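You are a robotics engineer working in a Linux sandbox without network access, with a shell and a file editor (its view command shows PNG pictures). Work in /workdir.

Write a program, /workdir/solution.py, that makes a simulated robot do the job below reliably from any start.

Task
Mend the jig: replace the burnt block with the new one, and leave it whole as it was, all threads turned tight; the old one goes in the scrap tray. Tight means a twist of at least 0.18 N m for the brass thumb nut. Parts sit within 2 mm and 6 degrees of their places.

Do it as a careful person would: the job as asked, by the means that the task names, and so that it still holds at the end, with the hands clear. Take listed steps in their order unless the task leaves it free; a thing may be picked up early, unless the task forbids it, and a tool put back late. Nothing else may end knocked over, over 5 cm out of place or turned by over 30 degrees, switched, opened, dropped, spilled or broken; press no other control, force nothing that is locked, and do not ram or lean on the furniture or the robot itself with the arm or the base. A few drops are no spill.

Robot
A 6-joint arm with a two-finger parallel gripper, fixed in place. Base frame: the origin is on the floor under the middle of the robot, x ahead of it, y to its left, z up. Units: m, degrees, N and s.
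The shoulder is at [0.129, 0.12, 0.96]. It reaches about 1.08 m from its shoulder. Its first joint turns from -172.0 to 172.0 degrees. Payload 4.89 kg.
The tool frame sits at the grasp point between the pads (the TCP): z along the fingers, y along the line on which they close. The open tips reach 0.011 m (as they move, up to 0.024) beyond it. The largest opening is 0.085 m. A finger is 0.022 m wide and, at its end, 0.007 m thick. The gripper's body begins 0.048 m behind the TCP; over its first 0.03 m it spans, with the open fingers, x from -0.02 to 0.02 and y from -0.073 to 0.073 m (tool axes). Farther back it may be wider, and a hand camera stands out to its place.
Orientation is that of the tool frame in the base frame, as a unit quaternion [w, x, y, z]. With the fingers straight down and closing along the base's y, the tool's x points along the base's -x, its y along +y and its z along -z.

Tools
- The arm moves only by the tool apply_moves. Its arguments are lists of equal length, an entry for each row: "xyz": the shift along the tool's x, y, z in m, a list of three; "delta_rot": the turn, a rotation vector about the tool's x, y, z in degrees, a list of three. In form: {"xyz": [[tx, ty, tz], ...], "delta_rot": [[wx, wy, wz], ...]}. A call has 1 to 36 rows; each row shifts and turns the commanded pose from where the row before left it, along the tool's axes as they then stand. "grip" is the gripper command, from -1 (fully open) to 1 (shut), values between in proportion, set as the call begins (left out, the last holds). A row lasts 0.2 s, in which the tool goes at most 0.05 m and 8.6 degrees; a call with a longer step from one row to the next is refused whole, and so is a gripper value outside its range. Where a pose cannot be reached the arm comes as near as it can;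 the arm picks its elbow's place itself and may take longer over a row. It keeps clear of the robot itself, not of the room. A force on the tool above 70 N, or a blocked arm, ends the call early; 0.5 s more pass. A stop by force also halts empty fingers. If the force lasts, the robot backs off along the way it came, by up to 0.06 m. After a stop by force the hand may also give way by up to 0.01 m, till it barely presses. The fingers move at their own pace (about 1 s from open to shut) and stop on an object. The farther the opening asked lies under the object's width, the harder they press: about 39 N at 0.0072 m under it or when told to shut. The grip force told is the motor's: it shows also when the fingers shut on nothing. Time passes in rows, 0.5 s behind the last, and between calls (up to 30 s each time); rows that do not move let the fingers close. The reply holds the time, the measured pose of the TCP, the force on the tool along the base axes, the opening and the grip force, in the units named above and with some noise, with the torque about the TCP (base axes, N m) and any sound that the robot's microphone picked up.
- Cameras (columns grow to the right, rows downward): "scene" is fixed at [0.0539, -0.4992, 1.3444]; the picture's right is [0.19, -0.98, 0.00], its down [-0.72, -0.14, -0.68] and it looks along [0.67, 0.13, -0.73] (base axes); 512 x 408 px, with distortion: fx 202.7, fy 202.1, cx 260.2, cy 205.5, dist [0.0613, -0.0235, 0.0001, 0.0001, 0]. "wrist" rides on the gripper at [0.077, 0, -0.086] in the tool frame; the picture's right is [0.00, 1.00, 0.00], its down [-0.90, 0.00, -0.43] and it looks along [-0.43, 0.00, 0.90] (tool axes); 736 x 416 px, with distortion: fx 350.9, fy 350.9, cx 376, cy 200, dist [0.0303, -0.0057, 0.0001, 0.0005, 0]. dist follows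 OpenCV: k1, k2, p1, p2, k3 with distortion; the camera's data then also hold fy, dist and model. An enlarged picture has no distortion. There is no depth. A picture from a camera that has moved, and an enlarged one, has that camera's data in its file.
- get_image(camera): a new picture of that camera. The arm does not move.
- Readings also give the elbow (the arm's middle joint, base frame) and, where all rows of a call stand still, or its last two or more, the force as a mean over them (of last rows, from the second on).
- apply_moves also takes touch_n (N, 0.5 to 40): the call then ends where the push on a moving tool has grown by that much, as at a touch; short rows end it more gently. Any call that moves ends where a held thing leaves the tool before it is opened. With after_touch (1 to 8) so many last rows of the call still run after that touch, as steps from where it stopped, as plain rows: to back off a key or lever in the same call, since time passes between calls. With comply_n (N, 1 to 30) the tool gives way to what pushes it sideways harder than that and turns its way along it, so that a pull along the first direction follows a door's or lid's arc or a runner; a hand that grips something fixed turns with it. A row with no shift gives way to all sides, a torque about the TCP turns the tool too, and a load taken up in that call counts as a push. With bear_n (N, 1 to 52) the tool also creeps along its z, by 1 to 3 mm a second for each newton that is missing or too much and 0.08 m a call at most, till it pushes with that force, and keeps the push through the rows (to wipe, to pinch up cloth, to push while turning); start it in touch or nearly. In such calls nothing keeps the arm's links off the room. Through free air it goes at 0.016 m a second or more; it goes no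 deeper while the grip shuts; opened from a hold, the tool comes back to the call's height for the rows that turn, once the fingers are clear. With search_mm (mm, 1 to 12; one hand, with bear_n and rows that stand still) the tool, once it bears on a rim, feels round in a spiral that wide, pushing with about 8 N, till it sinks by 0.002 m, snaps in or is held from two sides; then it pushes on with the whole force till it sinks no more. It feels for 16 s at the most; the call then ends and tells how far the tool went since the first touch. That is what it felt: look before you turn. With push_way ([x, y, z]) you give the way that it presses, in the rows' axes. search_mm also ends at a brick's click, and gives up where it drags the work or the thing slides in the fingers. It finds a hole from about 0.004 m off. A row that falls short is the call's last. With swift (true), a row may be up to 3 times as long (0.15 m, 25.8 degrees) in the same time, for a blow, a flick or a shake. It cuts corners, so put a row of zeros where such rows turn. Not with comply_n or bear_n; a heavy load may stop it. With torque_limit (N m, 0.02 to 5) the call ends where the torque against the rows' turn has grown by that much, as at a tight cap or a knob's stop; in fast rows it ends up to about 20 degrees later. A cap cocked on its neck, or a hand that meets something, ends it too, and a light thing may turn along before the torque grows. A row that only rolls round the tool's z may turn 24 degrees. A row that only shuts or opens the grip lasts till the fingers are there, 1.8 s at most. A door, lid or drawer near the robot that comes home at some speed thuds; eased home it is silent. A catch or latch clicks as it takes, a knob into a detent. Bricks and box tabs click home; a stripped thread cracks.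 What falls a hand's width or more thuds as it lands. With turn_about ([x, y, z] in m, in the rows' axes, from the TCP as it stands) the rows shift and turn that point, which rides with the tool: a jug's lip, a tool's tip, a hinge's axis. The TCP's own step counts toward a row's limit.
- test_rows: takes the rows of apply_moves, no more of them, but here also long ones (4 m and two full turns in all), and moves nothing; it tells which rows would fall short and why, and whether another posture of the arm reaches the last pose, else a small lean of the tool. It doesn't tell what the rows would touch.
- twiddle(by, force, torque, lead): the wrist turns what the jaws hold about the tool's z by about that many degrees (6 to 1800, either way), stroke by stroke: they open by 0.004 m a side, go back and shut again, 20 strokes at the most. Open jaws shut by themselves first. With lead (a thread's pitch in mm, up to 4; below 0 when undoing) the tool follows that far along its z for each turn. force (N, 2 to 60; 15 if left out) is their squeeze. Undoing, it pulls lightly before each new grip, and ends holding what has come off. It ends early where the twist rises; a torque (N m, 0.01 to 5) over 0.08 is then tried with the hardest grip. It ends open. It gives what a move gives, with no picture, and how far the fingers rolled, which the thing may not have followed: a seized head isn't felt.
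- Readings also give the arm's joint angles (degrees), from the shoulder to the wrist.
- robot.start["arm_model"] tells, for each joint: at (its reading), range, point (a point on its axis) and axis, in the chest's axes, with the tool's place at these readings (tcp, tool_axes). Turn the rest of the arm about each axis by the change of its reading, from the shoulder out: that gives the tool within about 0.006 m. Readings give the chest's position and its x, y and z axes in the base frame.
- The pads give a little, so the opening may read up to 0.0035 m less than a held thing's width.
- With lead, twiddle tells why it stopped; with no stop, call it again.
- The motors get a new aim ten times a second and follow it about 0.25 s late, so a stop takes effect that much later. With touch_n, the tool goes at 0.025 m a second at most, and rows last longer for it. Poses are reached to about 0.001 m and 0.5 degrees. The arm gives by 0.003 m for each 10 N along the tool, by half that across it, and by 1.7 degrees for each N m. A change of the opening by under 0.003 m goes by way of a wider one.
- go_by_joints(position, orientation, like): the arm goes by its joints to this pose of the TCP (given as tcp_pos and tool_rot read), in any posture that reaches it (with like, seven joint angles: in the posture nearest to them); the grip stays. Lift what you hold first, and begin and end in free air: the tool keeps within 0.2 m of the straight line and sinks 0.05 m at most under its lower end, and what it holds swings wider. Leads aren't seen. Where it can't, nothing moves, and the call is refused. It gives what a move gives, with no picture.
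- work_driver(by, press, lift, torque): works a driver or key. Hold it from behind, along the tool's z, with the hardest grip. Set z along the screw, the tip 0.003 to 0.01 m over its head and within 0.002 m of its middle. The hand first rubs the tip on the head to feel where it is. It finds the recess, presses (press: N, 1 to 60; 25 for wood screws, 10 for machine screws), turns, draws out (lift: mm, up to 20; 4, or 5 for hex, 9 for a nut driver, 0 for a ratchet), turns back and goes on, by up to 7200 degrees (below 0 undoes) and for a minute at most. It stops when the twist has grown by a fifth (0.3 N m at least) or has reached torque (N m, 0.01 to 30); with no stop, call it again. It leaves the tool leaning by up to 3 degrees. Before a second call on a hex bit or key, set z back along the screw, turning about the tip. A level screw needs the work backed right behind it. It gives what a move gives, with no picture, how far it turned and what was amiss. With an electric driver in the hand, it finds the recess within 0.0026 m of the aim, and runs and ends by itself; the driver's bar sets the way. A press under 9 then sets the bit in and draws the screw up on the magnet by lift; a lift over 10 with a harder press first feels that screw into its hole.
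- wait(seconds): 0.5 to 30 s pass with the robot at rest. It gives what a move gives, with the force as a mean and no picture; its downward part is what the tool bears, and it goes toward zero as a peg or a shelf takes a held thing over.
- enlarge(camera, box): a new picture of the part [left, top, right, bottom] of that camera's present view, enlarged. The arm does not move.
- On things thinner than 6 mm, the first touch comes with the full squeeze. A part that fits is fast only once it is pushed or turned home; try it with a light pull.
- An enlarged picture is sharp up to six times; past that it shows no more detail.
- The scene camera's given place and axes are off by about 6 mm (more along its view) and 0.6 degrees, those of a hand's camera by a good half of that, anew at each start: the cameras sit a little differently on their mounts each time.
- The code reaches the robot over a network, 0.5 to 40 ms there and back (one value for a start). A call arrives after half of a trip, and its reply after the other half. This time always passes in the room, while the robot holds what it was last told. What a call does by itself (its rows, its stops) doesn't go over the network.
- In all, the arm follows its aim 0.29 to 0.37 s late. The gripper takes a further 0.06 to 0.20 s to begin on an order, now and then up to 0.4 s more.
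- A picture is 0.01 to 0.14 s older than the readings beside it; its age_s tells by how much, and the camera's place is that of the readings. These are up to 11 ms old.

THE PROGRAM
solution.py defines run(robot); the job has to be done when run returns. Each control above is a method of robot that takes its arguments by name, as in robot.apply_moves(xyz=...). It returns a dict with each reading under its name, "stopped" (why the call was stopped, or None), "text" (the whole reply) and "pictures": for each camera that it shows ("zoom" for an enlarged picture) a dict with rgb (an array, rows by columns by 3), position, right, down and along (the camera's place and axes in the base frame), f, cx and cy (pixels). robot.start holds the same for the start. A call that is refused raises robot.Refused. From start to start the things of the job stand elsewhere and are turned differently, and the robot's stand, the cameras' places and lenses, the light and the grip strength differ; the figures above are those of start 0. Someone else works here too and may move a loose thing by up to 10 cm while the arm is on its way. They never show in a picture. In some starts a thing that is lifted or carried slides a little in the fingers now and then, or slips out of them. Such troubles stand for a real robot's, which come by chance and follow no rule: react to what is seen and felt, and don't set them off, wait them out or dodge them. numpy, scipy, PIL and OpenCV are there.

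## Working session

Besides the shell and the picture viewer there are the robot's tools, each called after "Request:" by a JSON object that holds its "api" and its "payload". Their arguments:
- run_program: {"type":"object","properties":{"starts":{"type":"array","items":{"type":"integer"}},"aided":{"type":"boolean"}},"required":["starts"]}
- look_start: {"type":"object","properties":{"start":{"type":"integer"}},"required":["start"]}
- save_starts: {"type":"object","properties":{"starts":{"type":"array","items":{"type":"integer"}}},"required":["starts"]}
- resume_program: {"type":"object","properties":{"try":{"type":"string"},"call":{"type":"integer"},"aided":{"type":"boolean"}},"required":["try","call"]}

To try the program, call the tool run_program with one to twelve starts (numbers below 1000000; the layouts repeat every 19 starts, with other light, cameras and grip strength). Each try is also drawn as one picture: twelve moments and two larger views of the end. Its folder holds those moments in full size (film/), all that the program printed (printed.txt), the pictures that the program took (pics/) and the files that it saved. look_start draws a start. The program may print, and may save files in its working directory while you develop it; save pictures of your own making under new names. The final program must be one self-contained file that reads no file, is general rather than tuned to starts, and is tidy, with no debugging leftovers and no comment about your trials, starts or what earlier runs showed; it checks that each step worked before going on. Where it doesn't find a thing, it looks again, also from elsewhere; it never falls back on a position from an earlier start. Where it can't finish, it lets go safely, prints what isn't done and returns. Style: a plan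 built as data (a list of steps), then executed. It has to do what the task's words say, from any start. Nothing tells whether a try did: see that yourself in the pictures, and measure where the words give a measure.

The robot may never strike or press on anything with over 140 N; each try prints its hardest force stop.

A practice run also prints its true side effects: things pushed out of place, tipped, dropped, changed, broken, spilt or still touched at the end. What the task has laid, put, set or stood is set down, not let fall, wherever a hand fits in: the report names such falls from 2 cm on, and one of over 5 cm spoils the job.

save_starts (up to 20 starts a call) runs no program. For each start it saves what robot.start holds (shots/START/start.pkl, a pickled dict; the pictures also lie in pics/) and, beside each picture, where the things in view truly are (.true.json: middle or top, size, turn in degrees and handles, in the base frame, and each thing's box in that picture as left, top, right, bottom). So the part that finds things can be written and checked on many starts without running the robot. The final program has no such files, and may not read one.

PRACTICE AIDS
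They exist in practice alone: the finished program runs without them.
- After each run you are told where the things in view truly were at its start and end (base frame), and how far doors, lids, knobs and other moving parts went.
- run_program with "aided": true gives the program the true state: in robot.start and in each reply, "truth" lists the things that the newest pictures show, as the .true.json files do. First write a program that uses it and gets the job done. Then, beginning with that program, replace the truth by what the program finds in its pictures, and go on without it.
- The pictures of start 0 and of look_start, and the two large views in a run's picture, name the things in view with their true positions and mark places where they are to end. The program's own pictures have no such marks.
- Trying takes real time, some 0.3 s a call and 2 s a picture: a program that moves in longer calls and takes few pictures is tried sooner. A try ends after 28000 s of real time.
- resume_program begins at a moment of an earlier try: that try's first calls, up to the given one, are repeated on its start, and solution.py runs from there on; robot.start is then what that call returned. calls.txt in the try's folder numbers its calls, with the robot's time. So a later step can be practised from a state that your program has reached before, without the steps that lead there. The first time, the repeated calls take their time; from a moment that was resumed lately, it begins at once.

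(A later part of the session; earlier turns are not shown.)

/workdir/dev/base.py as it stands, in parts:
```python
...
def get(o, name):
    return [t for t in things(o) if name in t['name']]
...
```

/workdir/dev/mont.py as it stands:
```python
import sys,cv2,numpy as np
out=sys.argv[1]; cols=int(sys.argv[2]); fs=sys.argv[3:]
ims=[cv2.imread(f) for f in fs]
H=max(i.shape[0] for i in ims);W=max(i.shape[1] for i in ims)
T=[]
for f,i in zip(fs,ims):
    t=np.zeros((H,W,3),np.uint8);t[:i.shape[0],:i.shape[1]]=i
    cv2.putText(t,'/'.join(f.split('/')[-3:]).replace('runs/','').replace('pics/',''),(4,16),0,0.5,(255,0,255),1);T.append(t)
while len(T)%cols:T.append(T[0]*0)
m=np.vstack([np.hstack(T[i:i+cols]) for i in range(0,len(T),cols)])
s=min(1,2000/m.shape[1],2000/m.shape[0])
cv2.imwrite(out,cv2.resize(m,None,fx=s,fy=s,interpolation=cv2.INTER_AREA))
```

```bash
cd /workdir; for d in $(ls -d runs/* | tail -12); do echo == $d;  sed -e "s/'size': \[[^]]*\], //g" -e "s/, 'foot_top_z': \[[^]]*\]//g" -e "s/'name': '[a-z ]*', //g"  -e "s/, 'box': \[[^]]*\]//g" $d/printed.txt | grep -v '^STOP stopped in row.*force on the tool changed' | grep -v '^b[4-7].*{} \[\]' | cut -c1-200; done
```

```text
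== runs/009_start0
LEAF [] [ 0.65  -0.61   0.797] 180.0
LEAF [{'centre': [0.992, -0.725, 0.883], 'yaw': 179.0, 'tilt': 0}]
TRAY {'top': [0.463, -0.743, 0.754], 'yaw': -177.0} [{'top': [0.463, -0.743, 0.754], 'yaw': -177.0}]
NEW {'centre': [0.507, -0.483, 0.765], 'yaw': -163.0, 'tilt': 0} [{'centre': [0.507, -0.483, 0.765], 'yaw': -163.0, 'tilt': 0}]
NEW [{'centre': [0.507, -0.483, 0.765], 'yaw': -163.0, 'tilt': 0}]
NEW [{'centre': [0.507, -0.483, 0.765], 'yaw': -163.0, 'tilt': 0}]
grip       t 25.0 p [0.5068, -0.4837, 0.7832] err [-0.2 -0.7  0.2] h -162.9 tilt 0.11 F [0.17, -0.05, 0.04] T [0.02, 0.02, 0.01] w 0.0238 g 39 {} []
   REL [-0.5  0.  17.9] -163.0 0 [0.507, -0.483, 0.842]
   REL [-0.3 -0.2 19.3] -180.0 0 [0.65, -0.611, 0.841]
   REL [-1.4  0.2 20. ] -180.0 0 [0.508, -0.483, 0.841]
   REL [-0.7 -1.5 95.6] -180.0 0 [0.508, -0.484, 0.765]
== runs/009_start1
LEAF [] [ 0.7   -0.56   0.797] 180.0
LEAF [{'centre': [1.103, -0.632, 0.883], 'yaw': -179.0, 'tilt': 0}]
TRAY {'top': [0.402, -0.604, 0.754], 'yaw': -36.0} [{'top': [0.402, -0.604, 0.754], 'yaw': -36.0}]
NEW {'centre': [0.678, -0.427, 0.765], 'yaw': -108.0, 'tilt': 0} [{'centre': [0.678, -0.427, 0.765], 'yaw': -108.0, 'tilt': 0}]
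NEW [{'centre': [0.678, -0.427, 0.765], 'yaw': -108.0, 'tilt': 0}]
NEW [{'centre': [0.678, -0.427, 0.765], 'yaw': -108.0, 'tilt': 0}]
grip       t 30.7 p [0.6783, -0.4268, 0.7845] err [0.3 0.2 1.5] h 72.0 tilt 0.11 F [-0.19, -0.11, 0.02] T [0.01, -0.02, 0.0] w 0.0240 g 42 {} []
   REL [-0.1  0.2 19.5] -108.0 0 [0.677, -0.427, 0.842]
   REL [ 0.1 -0.4 19.7] 0.0 0 [0.701, -0.559, 0.841]
   REL [-0.4 -0.3 19.4] 0.0 0 [0.678, -0.426, 0.843]
   REL [ 0.3 -0.7 96.2] 0.0 0 [0.679, -0.427, 0.765]
== runs/009_start10
LEAF [] [0.82  0.17  0.797] 225.0
LEAF [{'centre': [1.172, 0.372, 0.883], 'yaw': -133.0, 'tilt': 0}]
TRAY {'top': [0.611, -0.092, 0.754], 'yaw': -142.0} [{'top': [0.611, -0.092, 0.754], 'yaw': -142.0}]
NEW {'centre': [0.755, 0.027, 0.765], 'yaw': -131.0, 'tilt': 0} [{'centre': [0.755, 0.027, 0.765], 'yaw': -131.0, 'tilt': 0}]
NEW [{'centre': [0.755, 0.027, 0.765], 'yaw': -131.0, 'tilt': 0}]
NEW [{'centre': [0.755, 0.027, 0.765], 'yaw': -131.0, 'tilt': 0}]
grip       t 24.5 p [0.7552, 0.0279, 0.7836] err [0.2 0.9 0.6] h -131.0 tilt 0.16 F [-0.16, 0.2, 0.12] T [0.0, -0.01, 0.02] w 0.0240 g 34 {} []
   REL [ 0.4 -0.3 18.5] -131.0 0 [0.756, 0.027, 0.841]
   REL [ 0.8  0.3 18.9] -135.0 0 [0.819, 0.169, 0.841]
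   REL [ 0.7  0.4 18.6] -135.0 0 [0.754, 0.026, 0.842]
   REL [ 1.5 -0.2 94.3] -135.0 0 [0.754, 0.026, 0.765]
== runs/009_start11
LEAF [] [ 0.75  -0.51   0.797] 180.0
LEAF [{'centre': [1.091, -0.598, 0.883], 'yaw': 180.0, 'tilt': 0}]
TRAY {'top': [0.481, -0.563, 0.754], 'yaw': -159.0} [{'top': [0.481, -0.563, 0.754], 'yaw': -159.0}]
NEW {'centre': [0.614, -0.46, 0.765], 'yaw': -81.0, 'tilt': 0} [{'centre': [0.614, -0.46, 0.765], 'yaw': -81.0, 'tilt': 0}]
NEW [{'centre': [0.614, -0.46, 0.765], 'yaw': -81.0, 'tilt': 0}]
NEW [{'centre': [0.614, -0.46, 0.765], 'yaw': -81.0, 'tilt': 0}]
grip       t 26.3 p [0.6155, -0.4588, 0.7849] err [1.5 1.2 1.9] h 98.9 tilt 0.23 F [-0.23, -0.01, 0.24] T [0.03, 0.0, -0.04] w 0.0244 g 29 {} []
   REL [-0.8  0.2 20.3] -81.0 0 [0.614, -0.46, 0.84]
   REL [-0.9 -0.1 20.8] 0.0 0 [0.751, -0.511, 0.841]
   REL [-1.1  0.  20.2] 0.0 0 [0.613, -0.46, 0.839]
   REL [ 1.1  0.9 93.9] 0.0 0 [0.615, -0.46, 0.765]
== runs/009_start14
LEAF [] [ 0.6   -0.61   0.797] 180.0
LEAF [{'centre': [0.968, -0.717, 0.883], 'yaw': -176.0, 'tilt': 0}]
TRAY {'top': [0.434, -0.49, 0.754], 'yaw': 61.0} [{'top': [0.434, -0.49, 0.754], 'yaw': 61.0}]
NEW {'centre': [0.375, -0.676, 0.765], 'yaw': -55.0, 'tilt': 0} [{'centre': [0.375, -0.676, 0.765], 'yaw': -55.0, 'tilt': 0}]
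NEW [{'centre': [0.375, -0.676, 0.765], 'yaw': -55.0, 'tilt': 0}]
NEW [{'centre': [0.375, -0.676, 0.765], 'yaw': -55.0, 'tilt': 0}]
grip       t 27.7 p [0.3734, -0.676, 0.7837] err [-1.6  0.   0.7] h 125.2 tilt 0.16 F [0.22, -0.03, 0.0] T [0.01, -0.01, -0.01] w 0.0242 g 34 {} []
   REL [-0.2 -0.4 19.3] -55.0 0 [0.376, -0.674, 0.841]
   REL [-0.4 -0.4 19. ] 0.0 0 [0.601, -0.611, 0.841]
   REL [-0.6  0.4 18.6] 0.0 0 [0.377, -0.676, 0.841]
   REL [ 1.1 -3.2 96.3] 0.0 0 [0.375, -0.677, 0.765]
== runs/009_start15
LEAF [] [ 0.65  -0.56   0.797] 180.0
LEAF [{'centre': [1.008, -0.64, 0.883], 'yaw': -175.0, 'tilt': 0}]
TRAY {'top': [0.482, -0.466, 0.754], 'yaw': -112.0} [{'top': [0.482, -0.466, 0.754], 'yaw': -112.0}]
NEW {'centre': [0.476, -0.659, 0.765], 'yaw': -133.0, 'tilt': 0} [{'centre': [0.476, -0.659, 0.765], 'yaw': -133.0, 'tilt': 0}]
NEW [{'centre': [0.476, -0.659, 0.765], 'yaw': -133.0, 'tilt': 0}]
NEW [{'centre': [0.476, -0.659, 0.765], 'yaw': -133.0, 'tilt': 0}]
grip       t 26.0 p [0.4774, -0.6593, 0.7821] err [ 1.4 -0.3 -0.9] h 47.1 tilt 0.00 F [-0.01, 0.0, 0.16] T [-0.01, -0.01, -0.02] w 0.0238 g 40 {} []
   REL [-1.2  0.1 17.1] -133.0 0 [0.476, -0.661, 0.843]
   REL [-0.7  0.5 17.1] 0.0 0 [0.651, -0.56, 0.843]
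   REL [-1.1 -0.3 16.9] 0.0 0 [0.477, -0.659, 0.844]
   REL [-2.1 -2.  95.1] 0.0 0 [0.476, -0.66, 0.765]
== runs/009_start17
LEAF [] [ 0.6   -0.51   0.797] 180.0
LEAF [{'centre': [0.997, -0.578, 0.883], 'yaw': -179.0, 'tilt': 0}]
TRAY {'top': [0.26, -0.587, 0.754], 'yaw': -167.0} [{'top': [0.26, -0.587, 0.754], 'yaw': -167.0}]
NEW {'centre': [0.545, -0.417, 0.765], 'yaw': 64.0, 'tilt': 0} [{'centre': [0.545, -0.417, 0.765], 'yaw': 64.0, 'tilt': 0}]
NEW [{'centre': [0.545, -0.417, 0.765], 'yaw': 64.0, 'tilt': 0}]
NEW [{'centre': [0.545, -0.417, 0.765], 'yaw': 64.0, 'tilt': 0}]
grip       t 27.6 p [0.5454, -0.4184, 0.7835] err [ 0.4 -1.4  0.5] h 64.2 tilt 0.11 F [0.1, 0.06, -0.01] T [0.0, 0.01, 0.02] w 0.0238 g 37 {} []
   REL [ 0.6 -0.3 19. ] 64.0 0 [0.545, -0.416, 0.842]
   REL [ 0.6  0.3 21. ] -180.0 1 [0.6, -0.511, 0.84]
   REL [ 1.   0.7 21.9] -180.0 1 [0.543, -0.417, 0.839]
   REL [ 0.4 -0.9 91.9] -180.0 0 [0.544, -0.417, 0.765]
== runs/009_start3
LEAF [] [0.785 0.205 0.797] 225.0
LEAF [{'centre': [1.074, 0.383, 0.883], 'yaw': -140.0, 'tilt': 0}]
TRAY {'top': [0.614, 0.031, 0.754], 'yaw': 106.0} [{'top': [0.614, 0.031, 0.754], 'yaw': 106.0}]
NEW {'centre': [0.893, 0.15, 0.765], 'yaw': 111.0, 'tilt': 0} [{'centre': [0.893, 0.15, 0.765], 'yaw': 111.0, 'tilt': 0}]
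NEW [{'centre': [0.893, 0.15, 0.765], 'yaw': 111.0, 'tilt': 0}]
NEW [{'centre': [0.893, 0.15, 0.765], 'yaw': 111.0, 'tilt': 0}]
grip       t 25.1 p [0.8929, 0.1487, 0.7842] err [-0.1 -1.3  1.2] h 110.8 tilt 0.11 F [-0.16, -0.21, 0.16] T [-0.02, 0.03, 0.02] w 0.0242 g 40 {} []
   REL [ 0.8 -0.1 18.9] 111.0 0 [0.892, 0.151, 0.842]
   REL [ 0.5 -0.  19.1] -135.0 0 [0.784, 0.205, 0.842]
t: 31.5
tcp_pos: [0.8892, 0.1501, 0.8622]
tool_rot: [-0.001, -0.384, 0.923, 0.0]
contact_force: [-0.5, -0.1, 0.0]
wrist_torque: [0.01, -0.02, 0.03]
width: 0.0242
grasp_force: 39.7
joint angles: [1.1, 55.9, 0.0, 48.1, 103.8, 90.0, -44.1]
elbow: [0.4101, 0.0112, 1.1983]
joints allow a turn about the tool's z of: [220.0, -130.0]
chest position: [-0.0001, 0.0001, 0.9599]
chest axes: [[1.0, -0.0001, 0.0], [0.0001, 1.0, 0.0], [0.0, 0.0, 1.0]]
   REL [ 1.6  0.1 19.2] -135.0 0 [0.888, 0.149, 0.843]
   REL [ 1.1  1.1 95.1] -135.0 0 [0.892, 0.149, 0.765]
== runs/009_start4
LEAF [] [ 0.65  -0.56   0.797] 180.0
LEAF [{'centre': [0.988, -0.7, 0.883], 'yaw': 179.0, 'tilt': 0}]
TRAY {'top': [0.388, -0.656, 0.754], 'yaw': 175.0} [{'top': [0.388, -0.656, 0.754], 'yaw': 175.0}]
NEW {'centre': [0.454, -0.553, 0.765], 'yaw': -138.0, 'tilt': 0} [{'centre': [0.454, -0.553, 0.765], 'yaw': -138.0, 'tilt': 0}]
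NEW [{'centre': [0.454, -0.553, 0.765], 'yaw': -138.0, 'tilt': 0}]
NEW [{'centre': [0.454, -0.553, 0.765], 'yaw': -138.0, 'tilt': 0}]
grip       t 25.7 p [0.454, -0.5533, 0.7835] err [ 0.  -0.3  0.5] h 41.9 tilt 0.00 F [-0.17, -0.14, 0.11] T [0.01, -0.01, -0.02] w 0.0238 g 43 {} []
   REL [ 0.5  0.9 95.6] -138.0 1 [0.454, -0.553, 0.765]
STOP stopped in row 3: the held thing left the tool; the commanded pose is now the measured one
t: 27.8
tcp_pos: [0.4878, -0.5524, 0.8586]
tool_rot: [0.0, 0.933, 0.359, 0.001]
contact_force: [1.3, 0.8, -0.6]
wrist_torque: [-0.07, 0.19, 0.0]
width: 0.0
grasp_force: 33.9
joint angles: [-63.5, 36.0, 0.0, 85.2, 121.1, 89.8, 74.5]
elbow: [0.1807, -0.2191, 1.3064]
joints allow a turn about the tool's z of: [100.0, -250.0]
chest position: [0.001, 0.0002, 0.9603]
chest axes: [[1.0, 0.0006, -0.001], [-0.0006, 1.0, -0.0001], [0.001, 0.0001, 1.0]]
stopped in row 3: the held thing left the tool; the commanded pose is now the measured one
   REL [32.6 -1.  94.8] -138.0 0 [0.452, -0.554, 0.765]
   REL [ 0.6 -0.7 93.9] -138.0 0 [0.452, -0.554, 0.765]
t: 32.4
tcp_pos: [0.4498, -0.5549, 0.8025]
tool_rot: [0.001, 0.001, 1.0, 0.001]
contact_force: [-1.4, 3.3, 15.0]
wrist_torque: [0.03, 0.01, -0.01]
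width: 0.0
grasp_force: 33.2
joint angles: [-66.4, 38.2, 0.0, 91.3, 129.4, 89.9, -66.3]
elbow: [0.1708, -0.2395, 1.2952]
joints allow a turn about the tool's z of: [240.0, -100.0]
chest position: [-0.0002, 0.0003, 0.96]
chest axes: [[1.0, 0.0, 0.0003], [0.0, 1.0, -0.0004], [-0.0003, 0.0004, 1.0]]
   REL [  2.4 -22.   95. ] -137.0 0 [0.452, -0.572, 0.765]
== runs/009_start6
LEAF [] [0.82  0.24  0.797] 225.0
LEAF [{'centre': [1.141, 0.451, 0.883], 'yaw': -130.0, 'tilt': 0}]
TRAY {'top': [0.66, -0.016, 0.754], 'yaw': -99.0} [{'top': [0.66, -0.016, 0.754], 'yaw': -99.0}]
NEW {'centre': [0.74, 0.107, 0.765], 'yaw': 51.0, 'tilt': 0} [{'centre': [0.74, 0.107, 0.765], 'yaw': 51.0, 'tilt': 0}]
NEW [{'centre': [0.74, 0.107, 0.765], 'yaw': 51.0, 'tilt': 0}]
NEW [{'centre': [0.74, 0.107, 0.765], 'yaw': 51.0, 'tilt': 0}]
grip       t 24.4 p [0.7391, 0.1059, 0.7848] err [-0.9 -1.1  1.8] h -129.1 tilt 0.26 F [0.02, -0.18, 1.51] T [0.05, 0.02, 0.01] w 0.0240 g 41 {} []
   REL [-0.9  0.3 19.8] 51.0 0 [0.741, 0.108, 0.841]
   REL [-1.  -0.  19.9] 45.0 0 [0.822, 0.24, 0.84]
   REL [-1.5  0.6 20. ] 45.0 0 [0.741, 0.108, 0.839]
   REL [-2.8  1.7 94.3] 45.0 0 [0.741, 0.108, 0.765]
== runs/009_start7
LEAF [] [ 0.6   -0.56   0.797] 180.0
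LEAF [{'centre': [0.977, -0.65, 0.883], 'yaw': 178.0, 'tilt': 0}]
TRAY {'top': [0.354, -0.526, 0.754], 'yaw': 127.0} [{'top': [0.354, -0.526, 0.754], 'yaw': 127.0}]
NEW {'centre': [0.522, -0.636, 0.765], 'yaw': -124.0, 'tilt': 0} [{'centre': [0.522, -0.636, 0.765], 'yaw': -124.0, 'tilt': 0}]
NEW [{'centre': [0.522, -0.636, 0.765], 'yaw': -124.0, 'tilt': 0}]
NEW [{'centre': [0.522, -0.636, 0.765], 'yaw': -124.0, 'tilt': 0}]
grip       t 26.2 p [0.5222, -0.6361, 0.7841] err [ 0.2 -0.1  1.1] h 55.9 tilt 0.11 F [0.04, -0.15, -0.08] T [0.01, 0.01, -0.01] w 0.0239 g 43 {} []
   REL [-0.3 -0.  19.1] -124.0 0 [0.524, -0.635, 0.841]
   REL [-0.3 -0.2 19.7] 0.0 0 [0.601, -0.56, 0.842]
   REL [ 0.4 -0.2 22.4] 0.0 0 [0.522, -0.636, 0.838]
   REL [-0.3 -1.1 95.5] 0.0 0 [0.523, -0.636, 0.765]
== runs/009_start9
LEAF [] [ 0.6   -0.56   0.797] 180.0
LEAF [{'centre': [0.99, -0.687, 0.883], 'yaw': 177.0, 'tilt': 0}]
TRAY {'top': [0.303, -0.649, 0.754], 'yaw': 154.0} [{'top': [0.303, -0.649, 0.754], 'yaw': 154.0}]
NEW {'centre': [0.604, -0.68, 0.765], 'yaw': 76.0, 'tilt': 0} [{'centre': [0.604, -0.68, 0.765], 'yaw': 76.0, 'tilt': 0}]
NEW [{'centre': [0.604, -0.68, 0.765], 'yaw': 76.0, 'tilt': 0}]
NEW [{'centre': [0.604, -0.68, 0.765], 'yaw': 76.0, 'tilt': 0}]
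grip       t 26.8 p [0.6039, -0.6805, 0.7844] err [-0.1 -0.5  1.4] h 75.9 tilt 0.11 F [0.11, -0.22, -0.1] T [-0.01, 0.01, 0.01] w 0.0241 g 40 {} []
   REL [ 0.2  0.1 20.1] 76.0 0 [0.602, -0.679, 0.843]
   REL [-0.2  0.2 19.5] 180.0 0 [0.6, -0.56, 0.842]
   REL [ 0.4  0.3 19.9] 180.0 0 [0.604, -0.679, 0.841]
   REL [ 0.4 -1.3 94.2] 180.0 0 [0.605, -0.681, 0.765]
```

```bash
cd /workdir; python3 dev/mont.py /tmp/a.png 4 runs/009_start{0,3,10,11,17}/{o1,o2,c1,c2}.png;  python3 dev/mont.py /tmp/b.png 4 runs/009_start{0,3,10,11,17}/{c3,c4,b2,b5}.png
```

```text
(no output)
```

View /tmp/a.png

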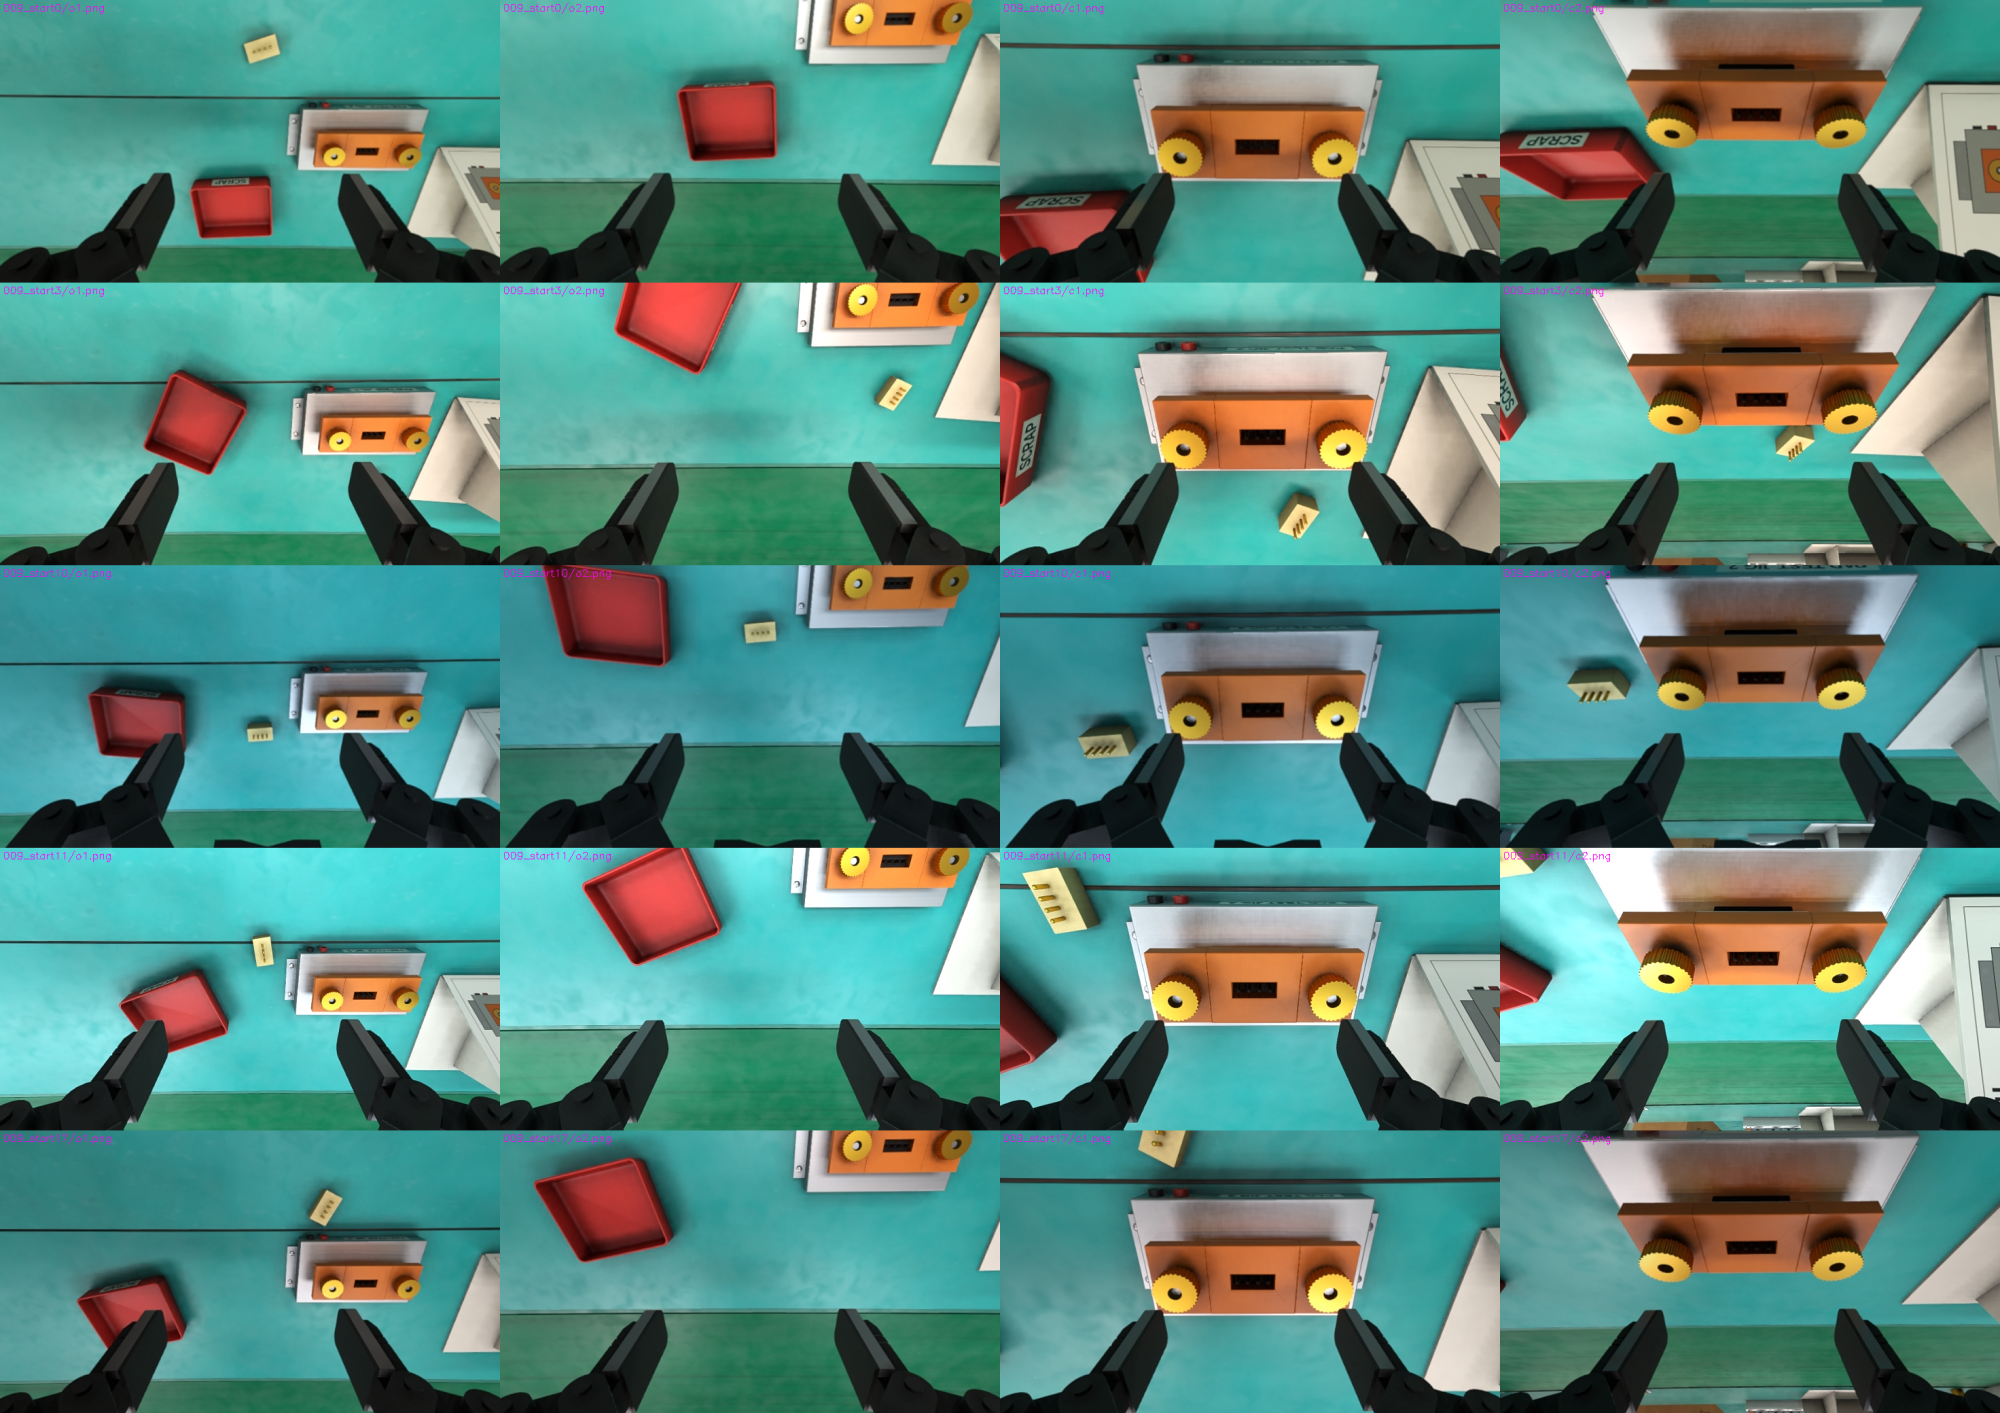

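View /tmp/b.png

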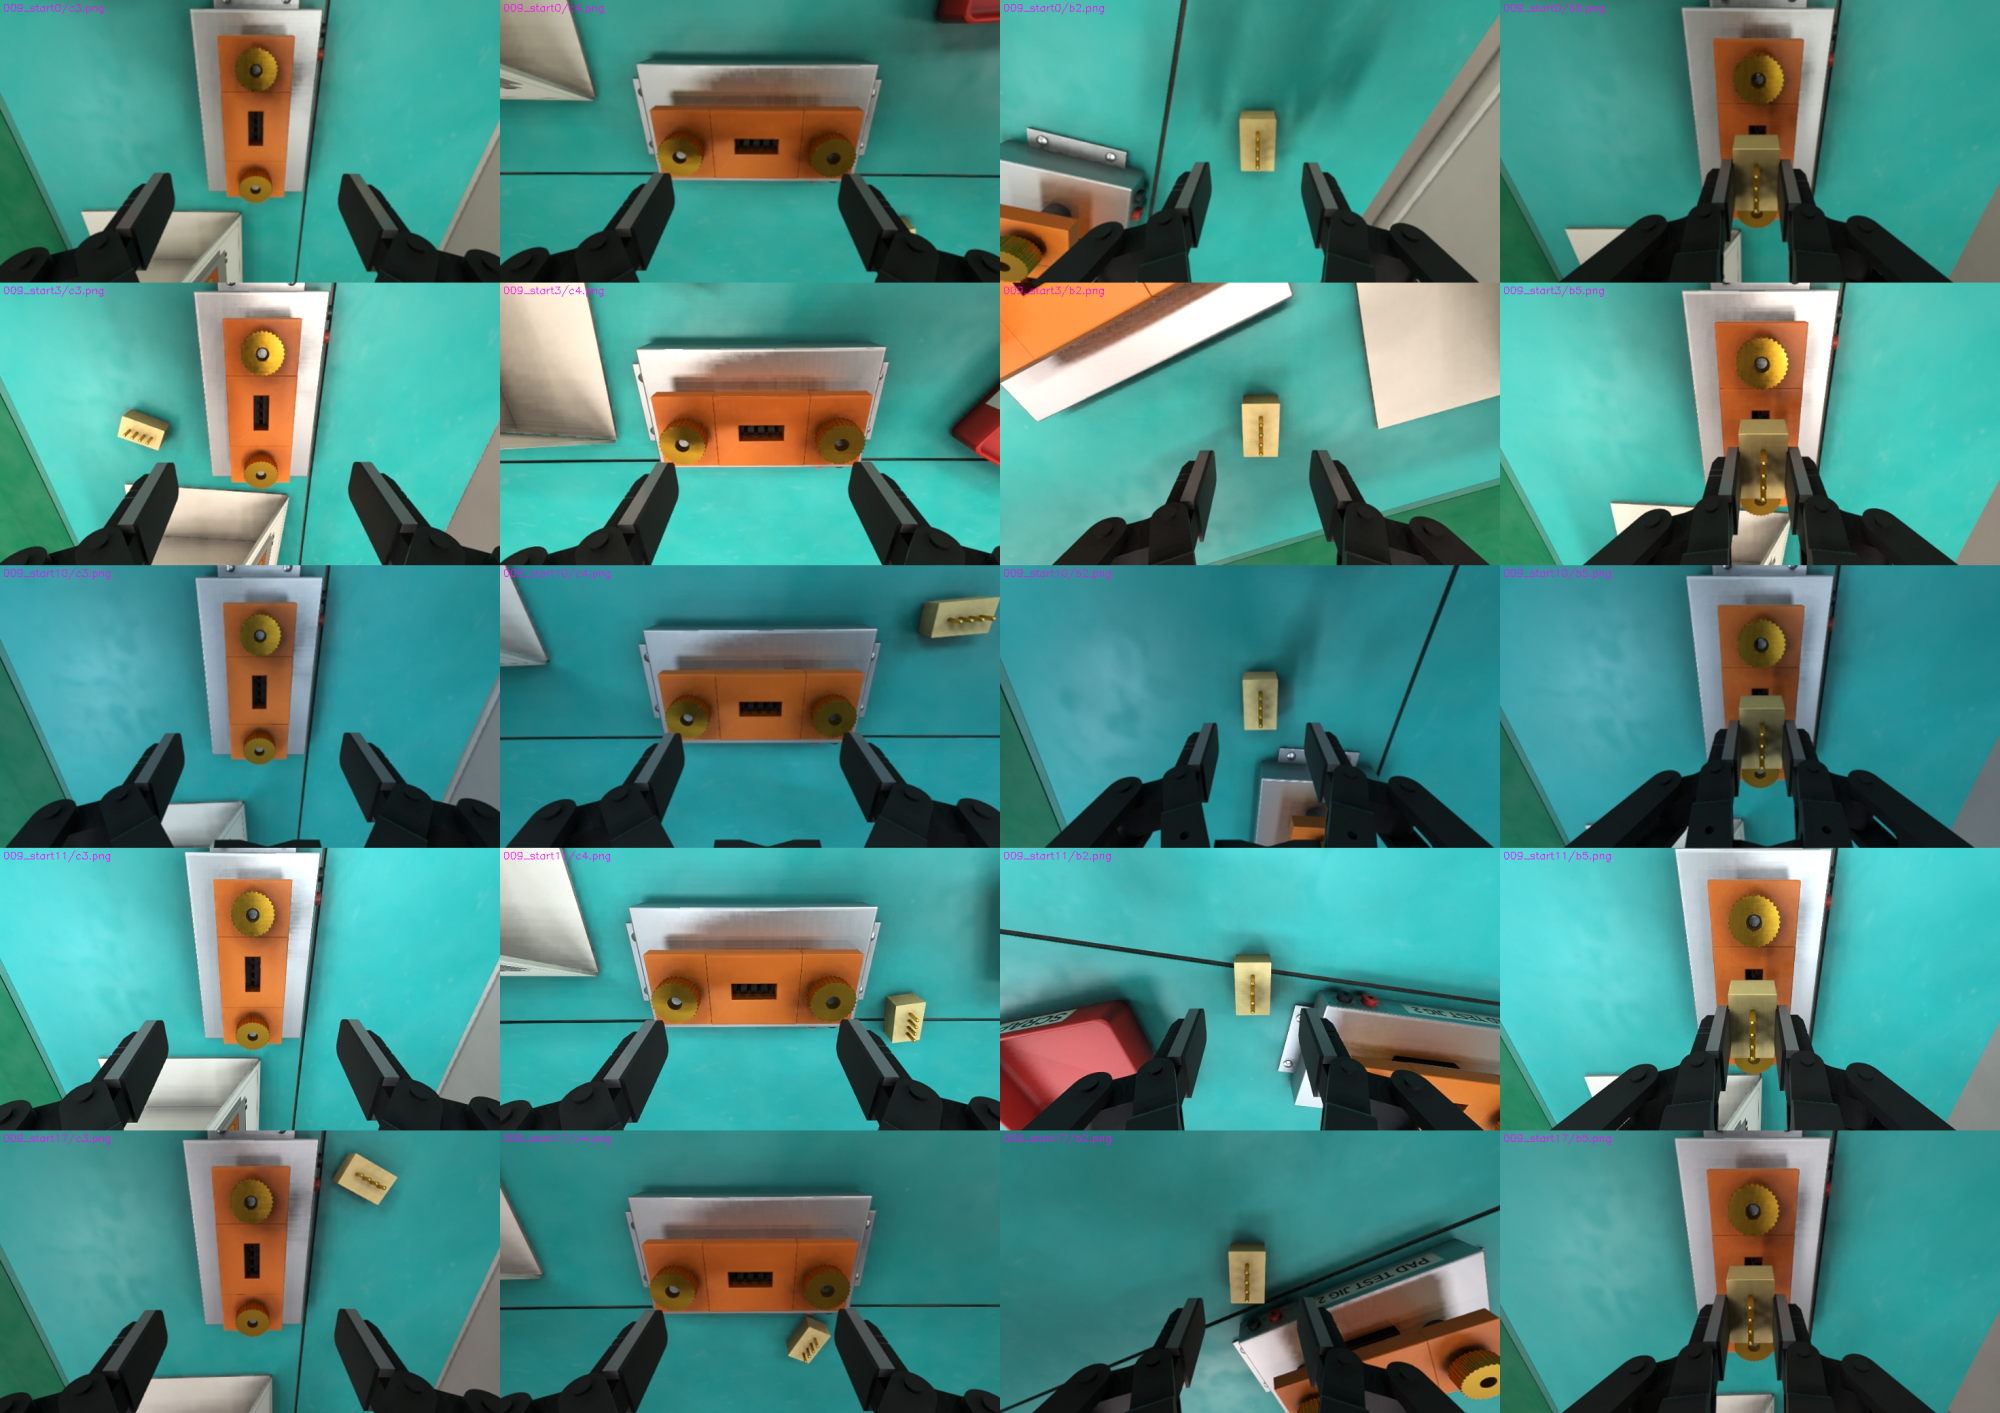

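```bash
cd /workdir; cat > dev/st.py <<'E'
import pickle,glob,numpy as np,cv2
def proj(p,P):
    Q=(np.atleast_2d(P)-p['position'])@np.array([p['right'],p['down'],p['along']]).T
    x,y=Q[:,0]/Q[:,2],Q[:,1]/Q[:,2]; k=p.get('dist',np.zeros(5)); r=x*x+y*y; s=1+k[0]*r+k[1]*r*r
    return np.c_[p['f']*x*s+p['cx'],p.get('fy',p['f'])*y*s+p['cy']]
def col(p,P):
    u,v=proj(p,P)[0].round().astype(int)
    if not(3<u<p['rgb'].shape[1]-3 and 3<v<p['rgb'].shape[0]-3): return '      -     '
    c=np.median(p['rgb'][v-1:v+2,u-1:u+2].reshape(-1,3),0).astype(np.float32)
    h=cv2.cvtColor(c[None,None]/255,cv2.COLOR_RGB2HSV)[0,0]
    return '%3d/%.2f/%.2f'%(h[0],h[1],h[2])
print('plate nut block tray bench bench2 alu belt')
for d in sorted(glob.glob('runs/009*')):
    L=lambda n:pickle.load(open(f'{d}/{n}.pkl','rb'))
    T={t['name']:t for n in('o1','o2','c1') for t in L(n)['truth']}
    J=np.array(T['orange clamp plate']['centre']);y=np.radians(T['orange clamp plate']['yaw']);u=np.array([np.cos(y),np.sin(y),0]);v=np.array([np.sin(y),-np.cos(y),0]);Z=np.array([0,0,1])
    b=T['new block'];y=np.radians(b['yaw']);bv=np.array([np.sin(y),-np.cos(y),0]);B=np.array(b['centre'])+0.007*bv+0.003*Z
    Tr=np.array(T['scrap tray'].get('top',T['scrap tray'].get('centre')))
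    print(d[14:].ljust(2),col(L('c3'),J+0.015*v+0.005*Z),col(L('c4'),J+0.039*u+0.02*Z),col(L('b2'),B),col(L('t1'),Tr),col(L('c3'),J+0.08*v+0.05*u-0.047*Z),col(L('o1'),J+0.2*v+0.25*u-0.047*Z),col(L('c3'),J+0.044*v-0.023*Z),'| scene',col(L('s1'),J+0.018*v+0.005*Z),col(L('s1'),Tr),col(L('s1'),J+0.13*v-0.06*u-0.047*Z))
E
python3 dev/st.py; python3 - <<'E'
import cv2,numpy as np
r=lambda f,b,s=4:cv2.resize(cv2.imread('/workdir/runs/'+f)[b[1]:b[3],b[0]:b[2]],None,fx=s,fy=s,interpolation=cv2.INTER_CUBIC)
b=(300,210,450,360)
cv2.imwrite('/tmp/a.png',np.vstack([np.hstack([r('007_start13/q1.png',b,3),r('007_start13/q2.png',b,3),r('005_start13/up.png',b,3)]),np.hstack([r('007_start13/nb2.png',(300,190,450,340),3),r('007_start13/p2.png',(300,90,450,240),3),r('006_start13/plate1.png',(300,90,450,240),3)])]))
E
```

```text
plate nut block tray bench bench2 alu belt
0   24/0.72/0.76  41/0.85/0.28  42/0.48/0.60   3/0.72/0.73 171/0.55/0.65       -       77/0.03/0.81 | scene  23/0.73/0.84   3/0.76/0.77 171/0.68/0.68
1   26/0.64/0.97  43/0.81/0.40  48/0.40/0.71   3/0.59/0.95 173/0.49/0.93       -        0/0.00/1.00 | scene  32/0.66/0.99   2/0.57/0.96 176/0.67/0.89
10  24/0.69/0.66  46/0.78/0.26  56/0.29/0.49 358/0.66/0.64 184/0.66/0.61       -      205/0.21/0.70 | scene  23/0.55/0.74 358/0.61/0.62 183/0.58/0.64
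11  24/0.69/0.90  43/0.79/0.40  48/0.35/0.73   0/0.66/0.94 179/0.60/0.85       -      198/0.08/0.93 | scene  22/0.34/0.62   0/0.71/0.78 178/0.72/0.65
14  24/0.68/0.82  42/0.80/0.33  47/0.33/0.70   0/0.67/0.73 181/0.61/0.71       -      213/0.09/0.87 | scene  24/0.60/0.96 218/0.06/0.67 180/0.62/0.77
15  23/0.65/0.72  45/0.81/0.27  52/0.29/0.65 358/0.61/0.68 184/0.61/0.70       -      209/0.14/0.89 | scene 203/0.37/0.95 214/0.18/0.31 196/0.27/0.16
17  22/0.75/0.71  39/0.86/0.28  41/0.40/0.68   0/0.72/0.71  42/0.38/0.78       -      240/0.02/0.64 | scene  24/0.77/0.68   0/0.74/0.55 181/0.69/0.53
3   22/0.72/0.93  30/0.89/0.42  40/0.45/0.87   2/0.70/0.89 172/0.50/0.79       -       25/0.07/1.00 | scene  26/0.60/0.90   0/0.70/0.77 179/0.62/0.72
4   25/0.69/0.77  44/0.79/0.31  53/0.30/0.75   0/0.68/0.69 181/0.63/0.67       -      202/0.13/0.75 | scene 200/0.43/0.87 199/0.49/0.75 178/0.66/0.72
6   21/0.74/0.80  37/0.84/0.38  37/0.44/0.78   1/0.70/0.82 175/0.51/0.67       -        7/0.08/0.83 | scene  24/0.60/0.91 359/0.64/0.74 182/0.62/0.76
7   22/0.73/0.75  41/0.74/0.32  41/0.43/0.66   1/0.72/0.71 176/0.60/0.64       -      169/0.18/0.38 | scene 192/0.33/1.00   1/0.63/0.95       -     
9   23/0.70/0.76  41/0.83/0.33  44/0.41/0.76   2/0.70/0.80 173/0.54/0.68       -       59/0.03/0.84 | scene 198/0.23/0.98   0/0.69/0.67 201/0.26/0.98
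```

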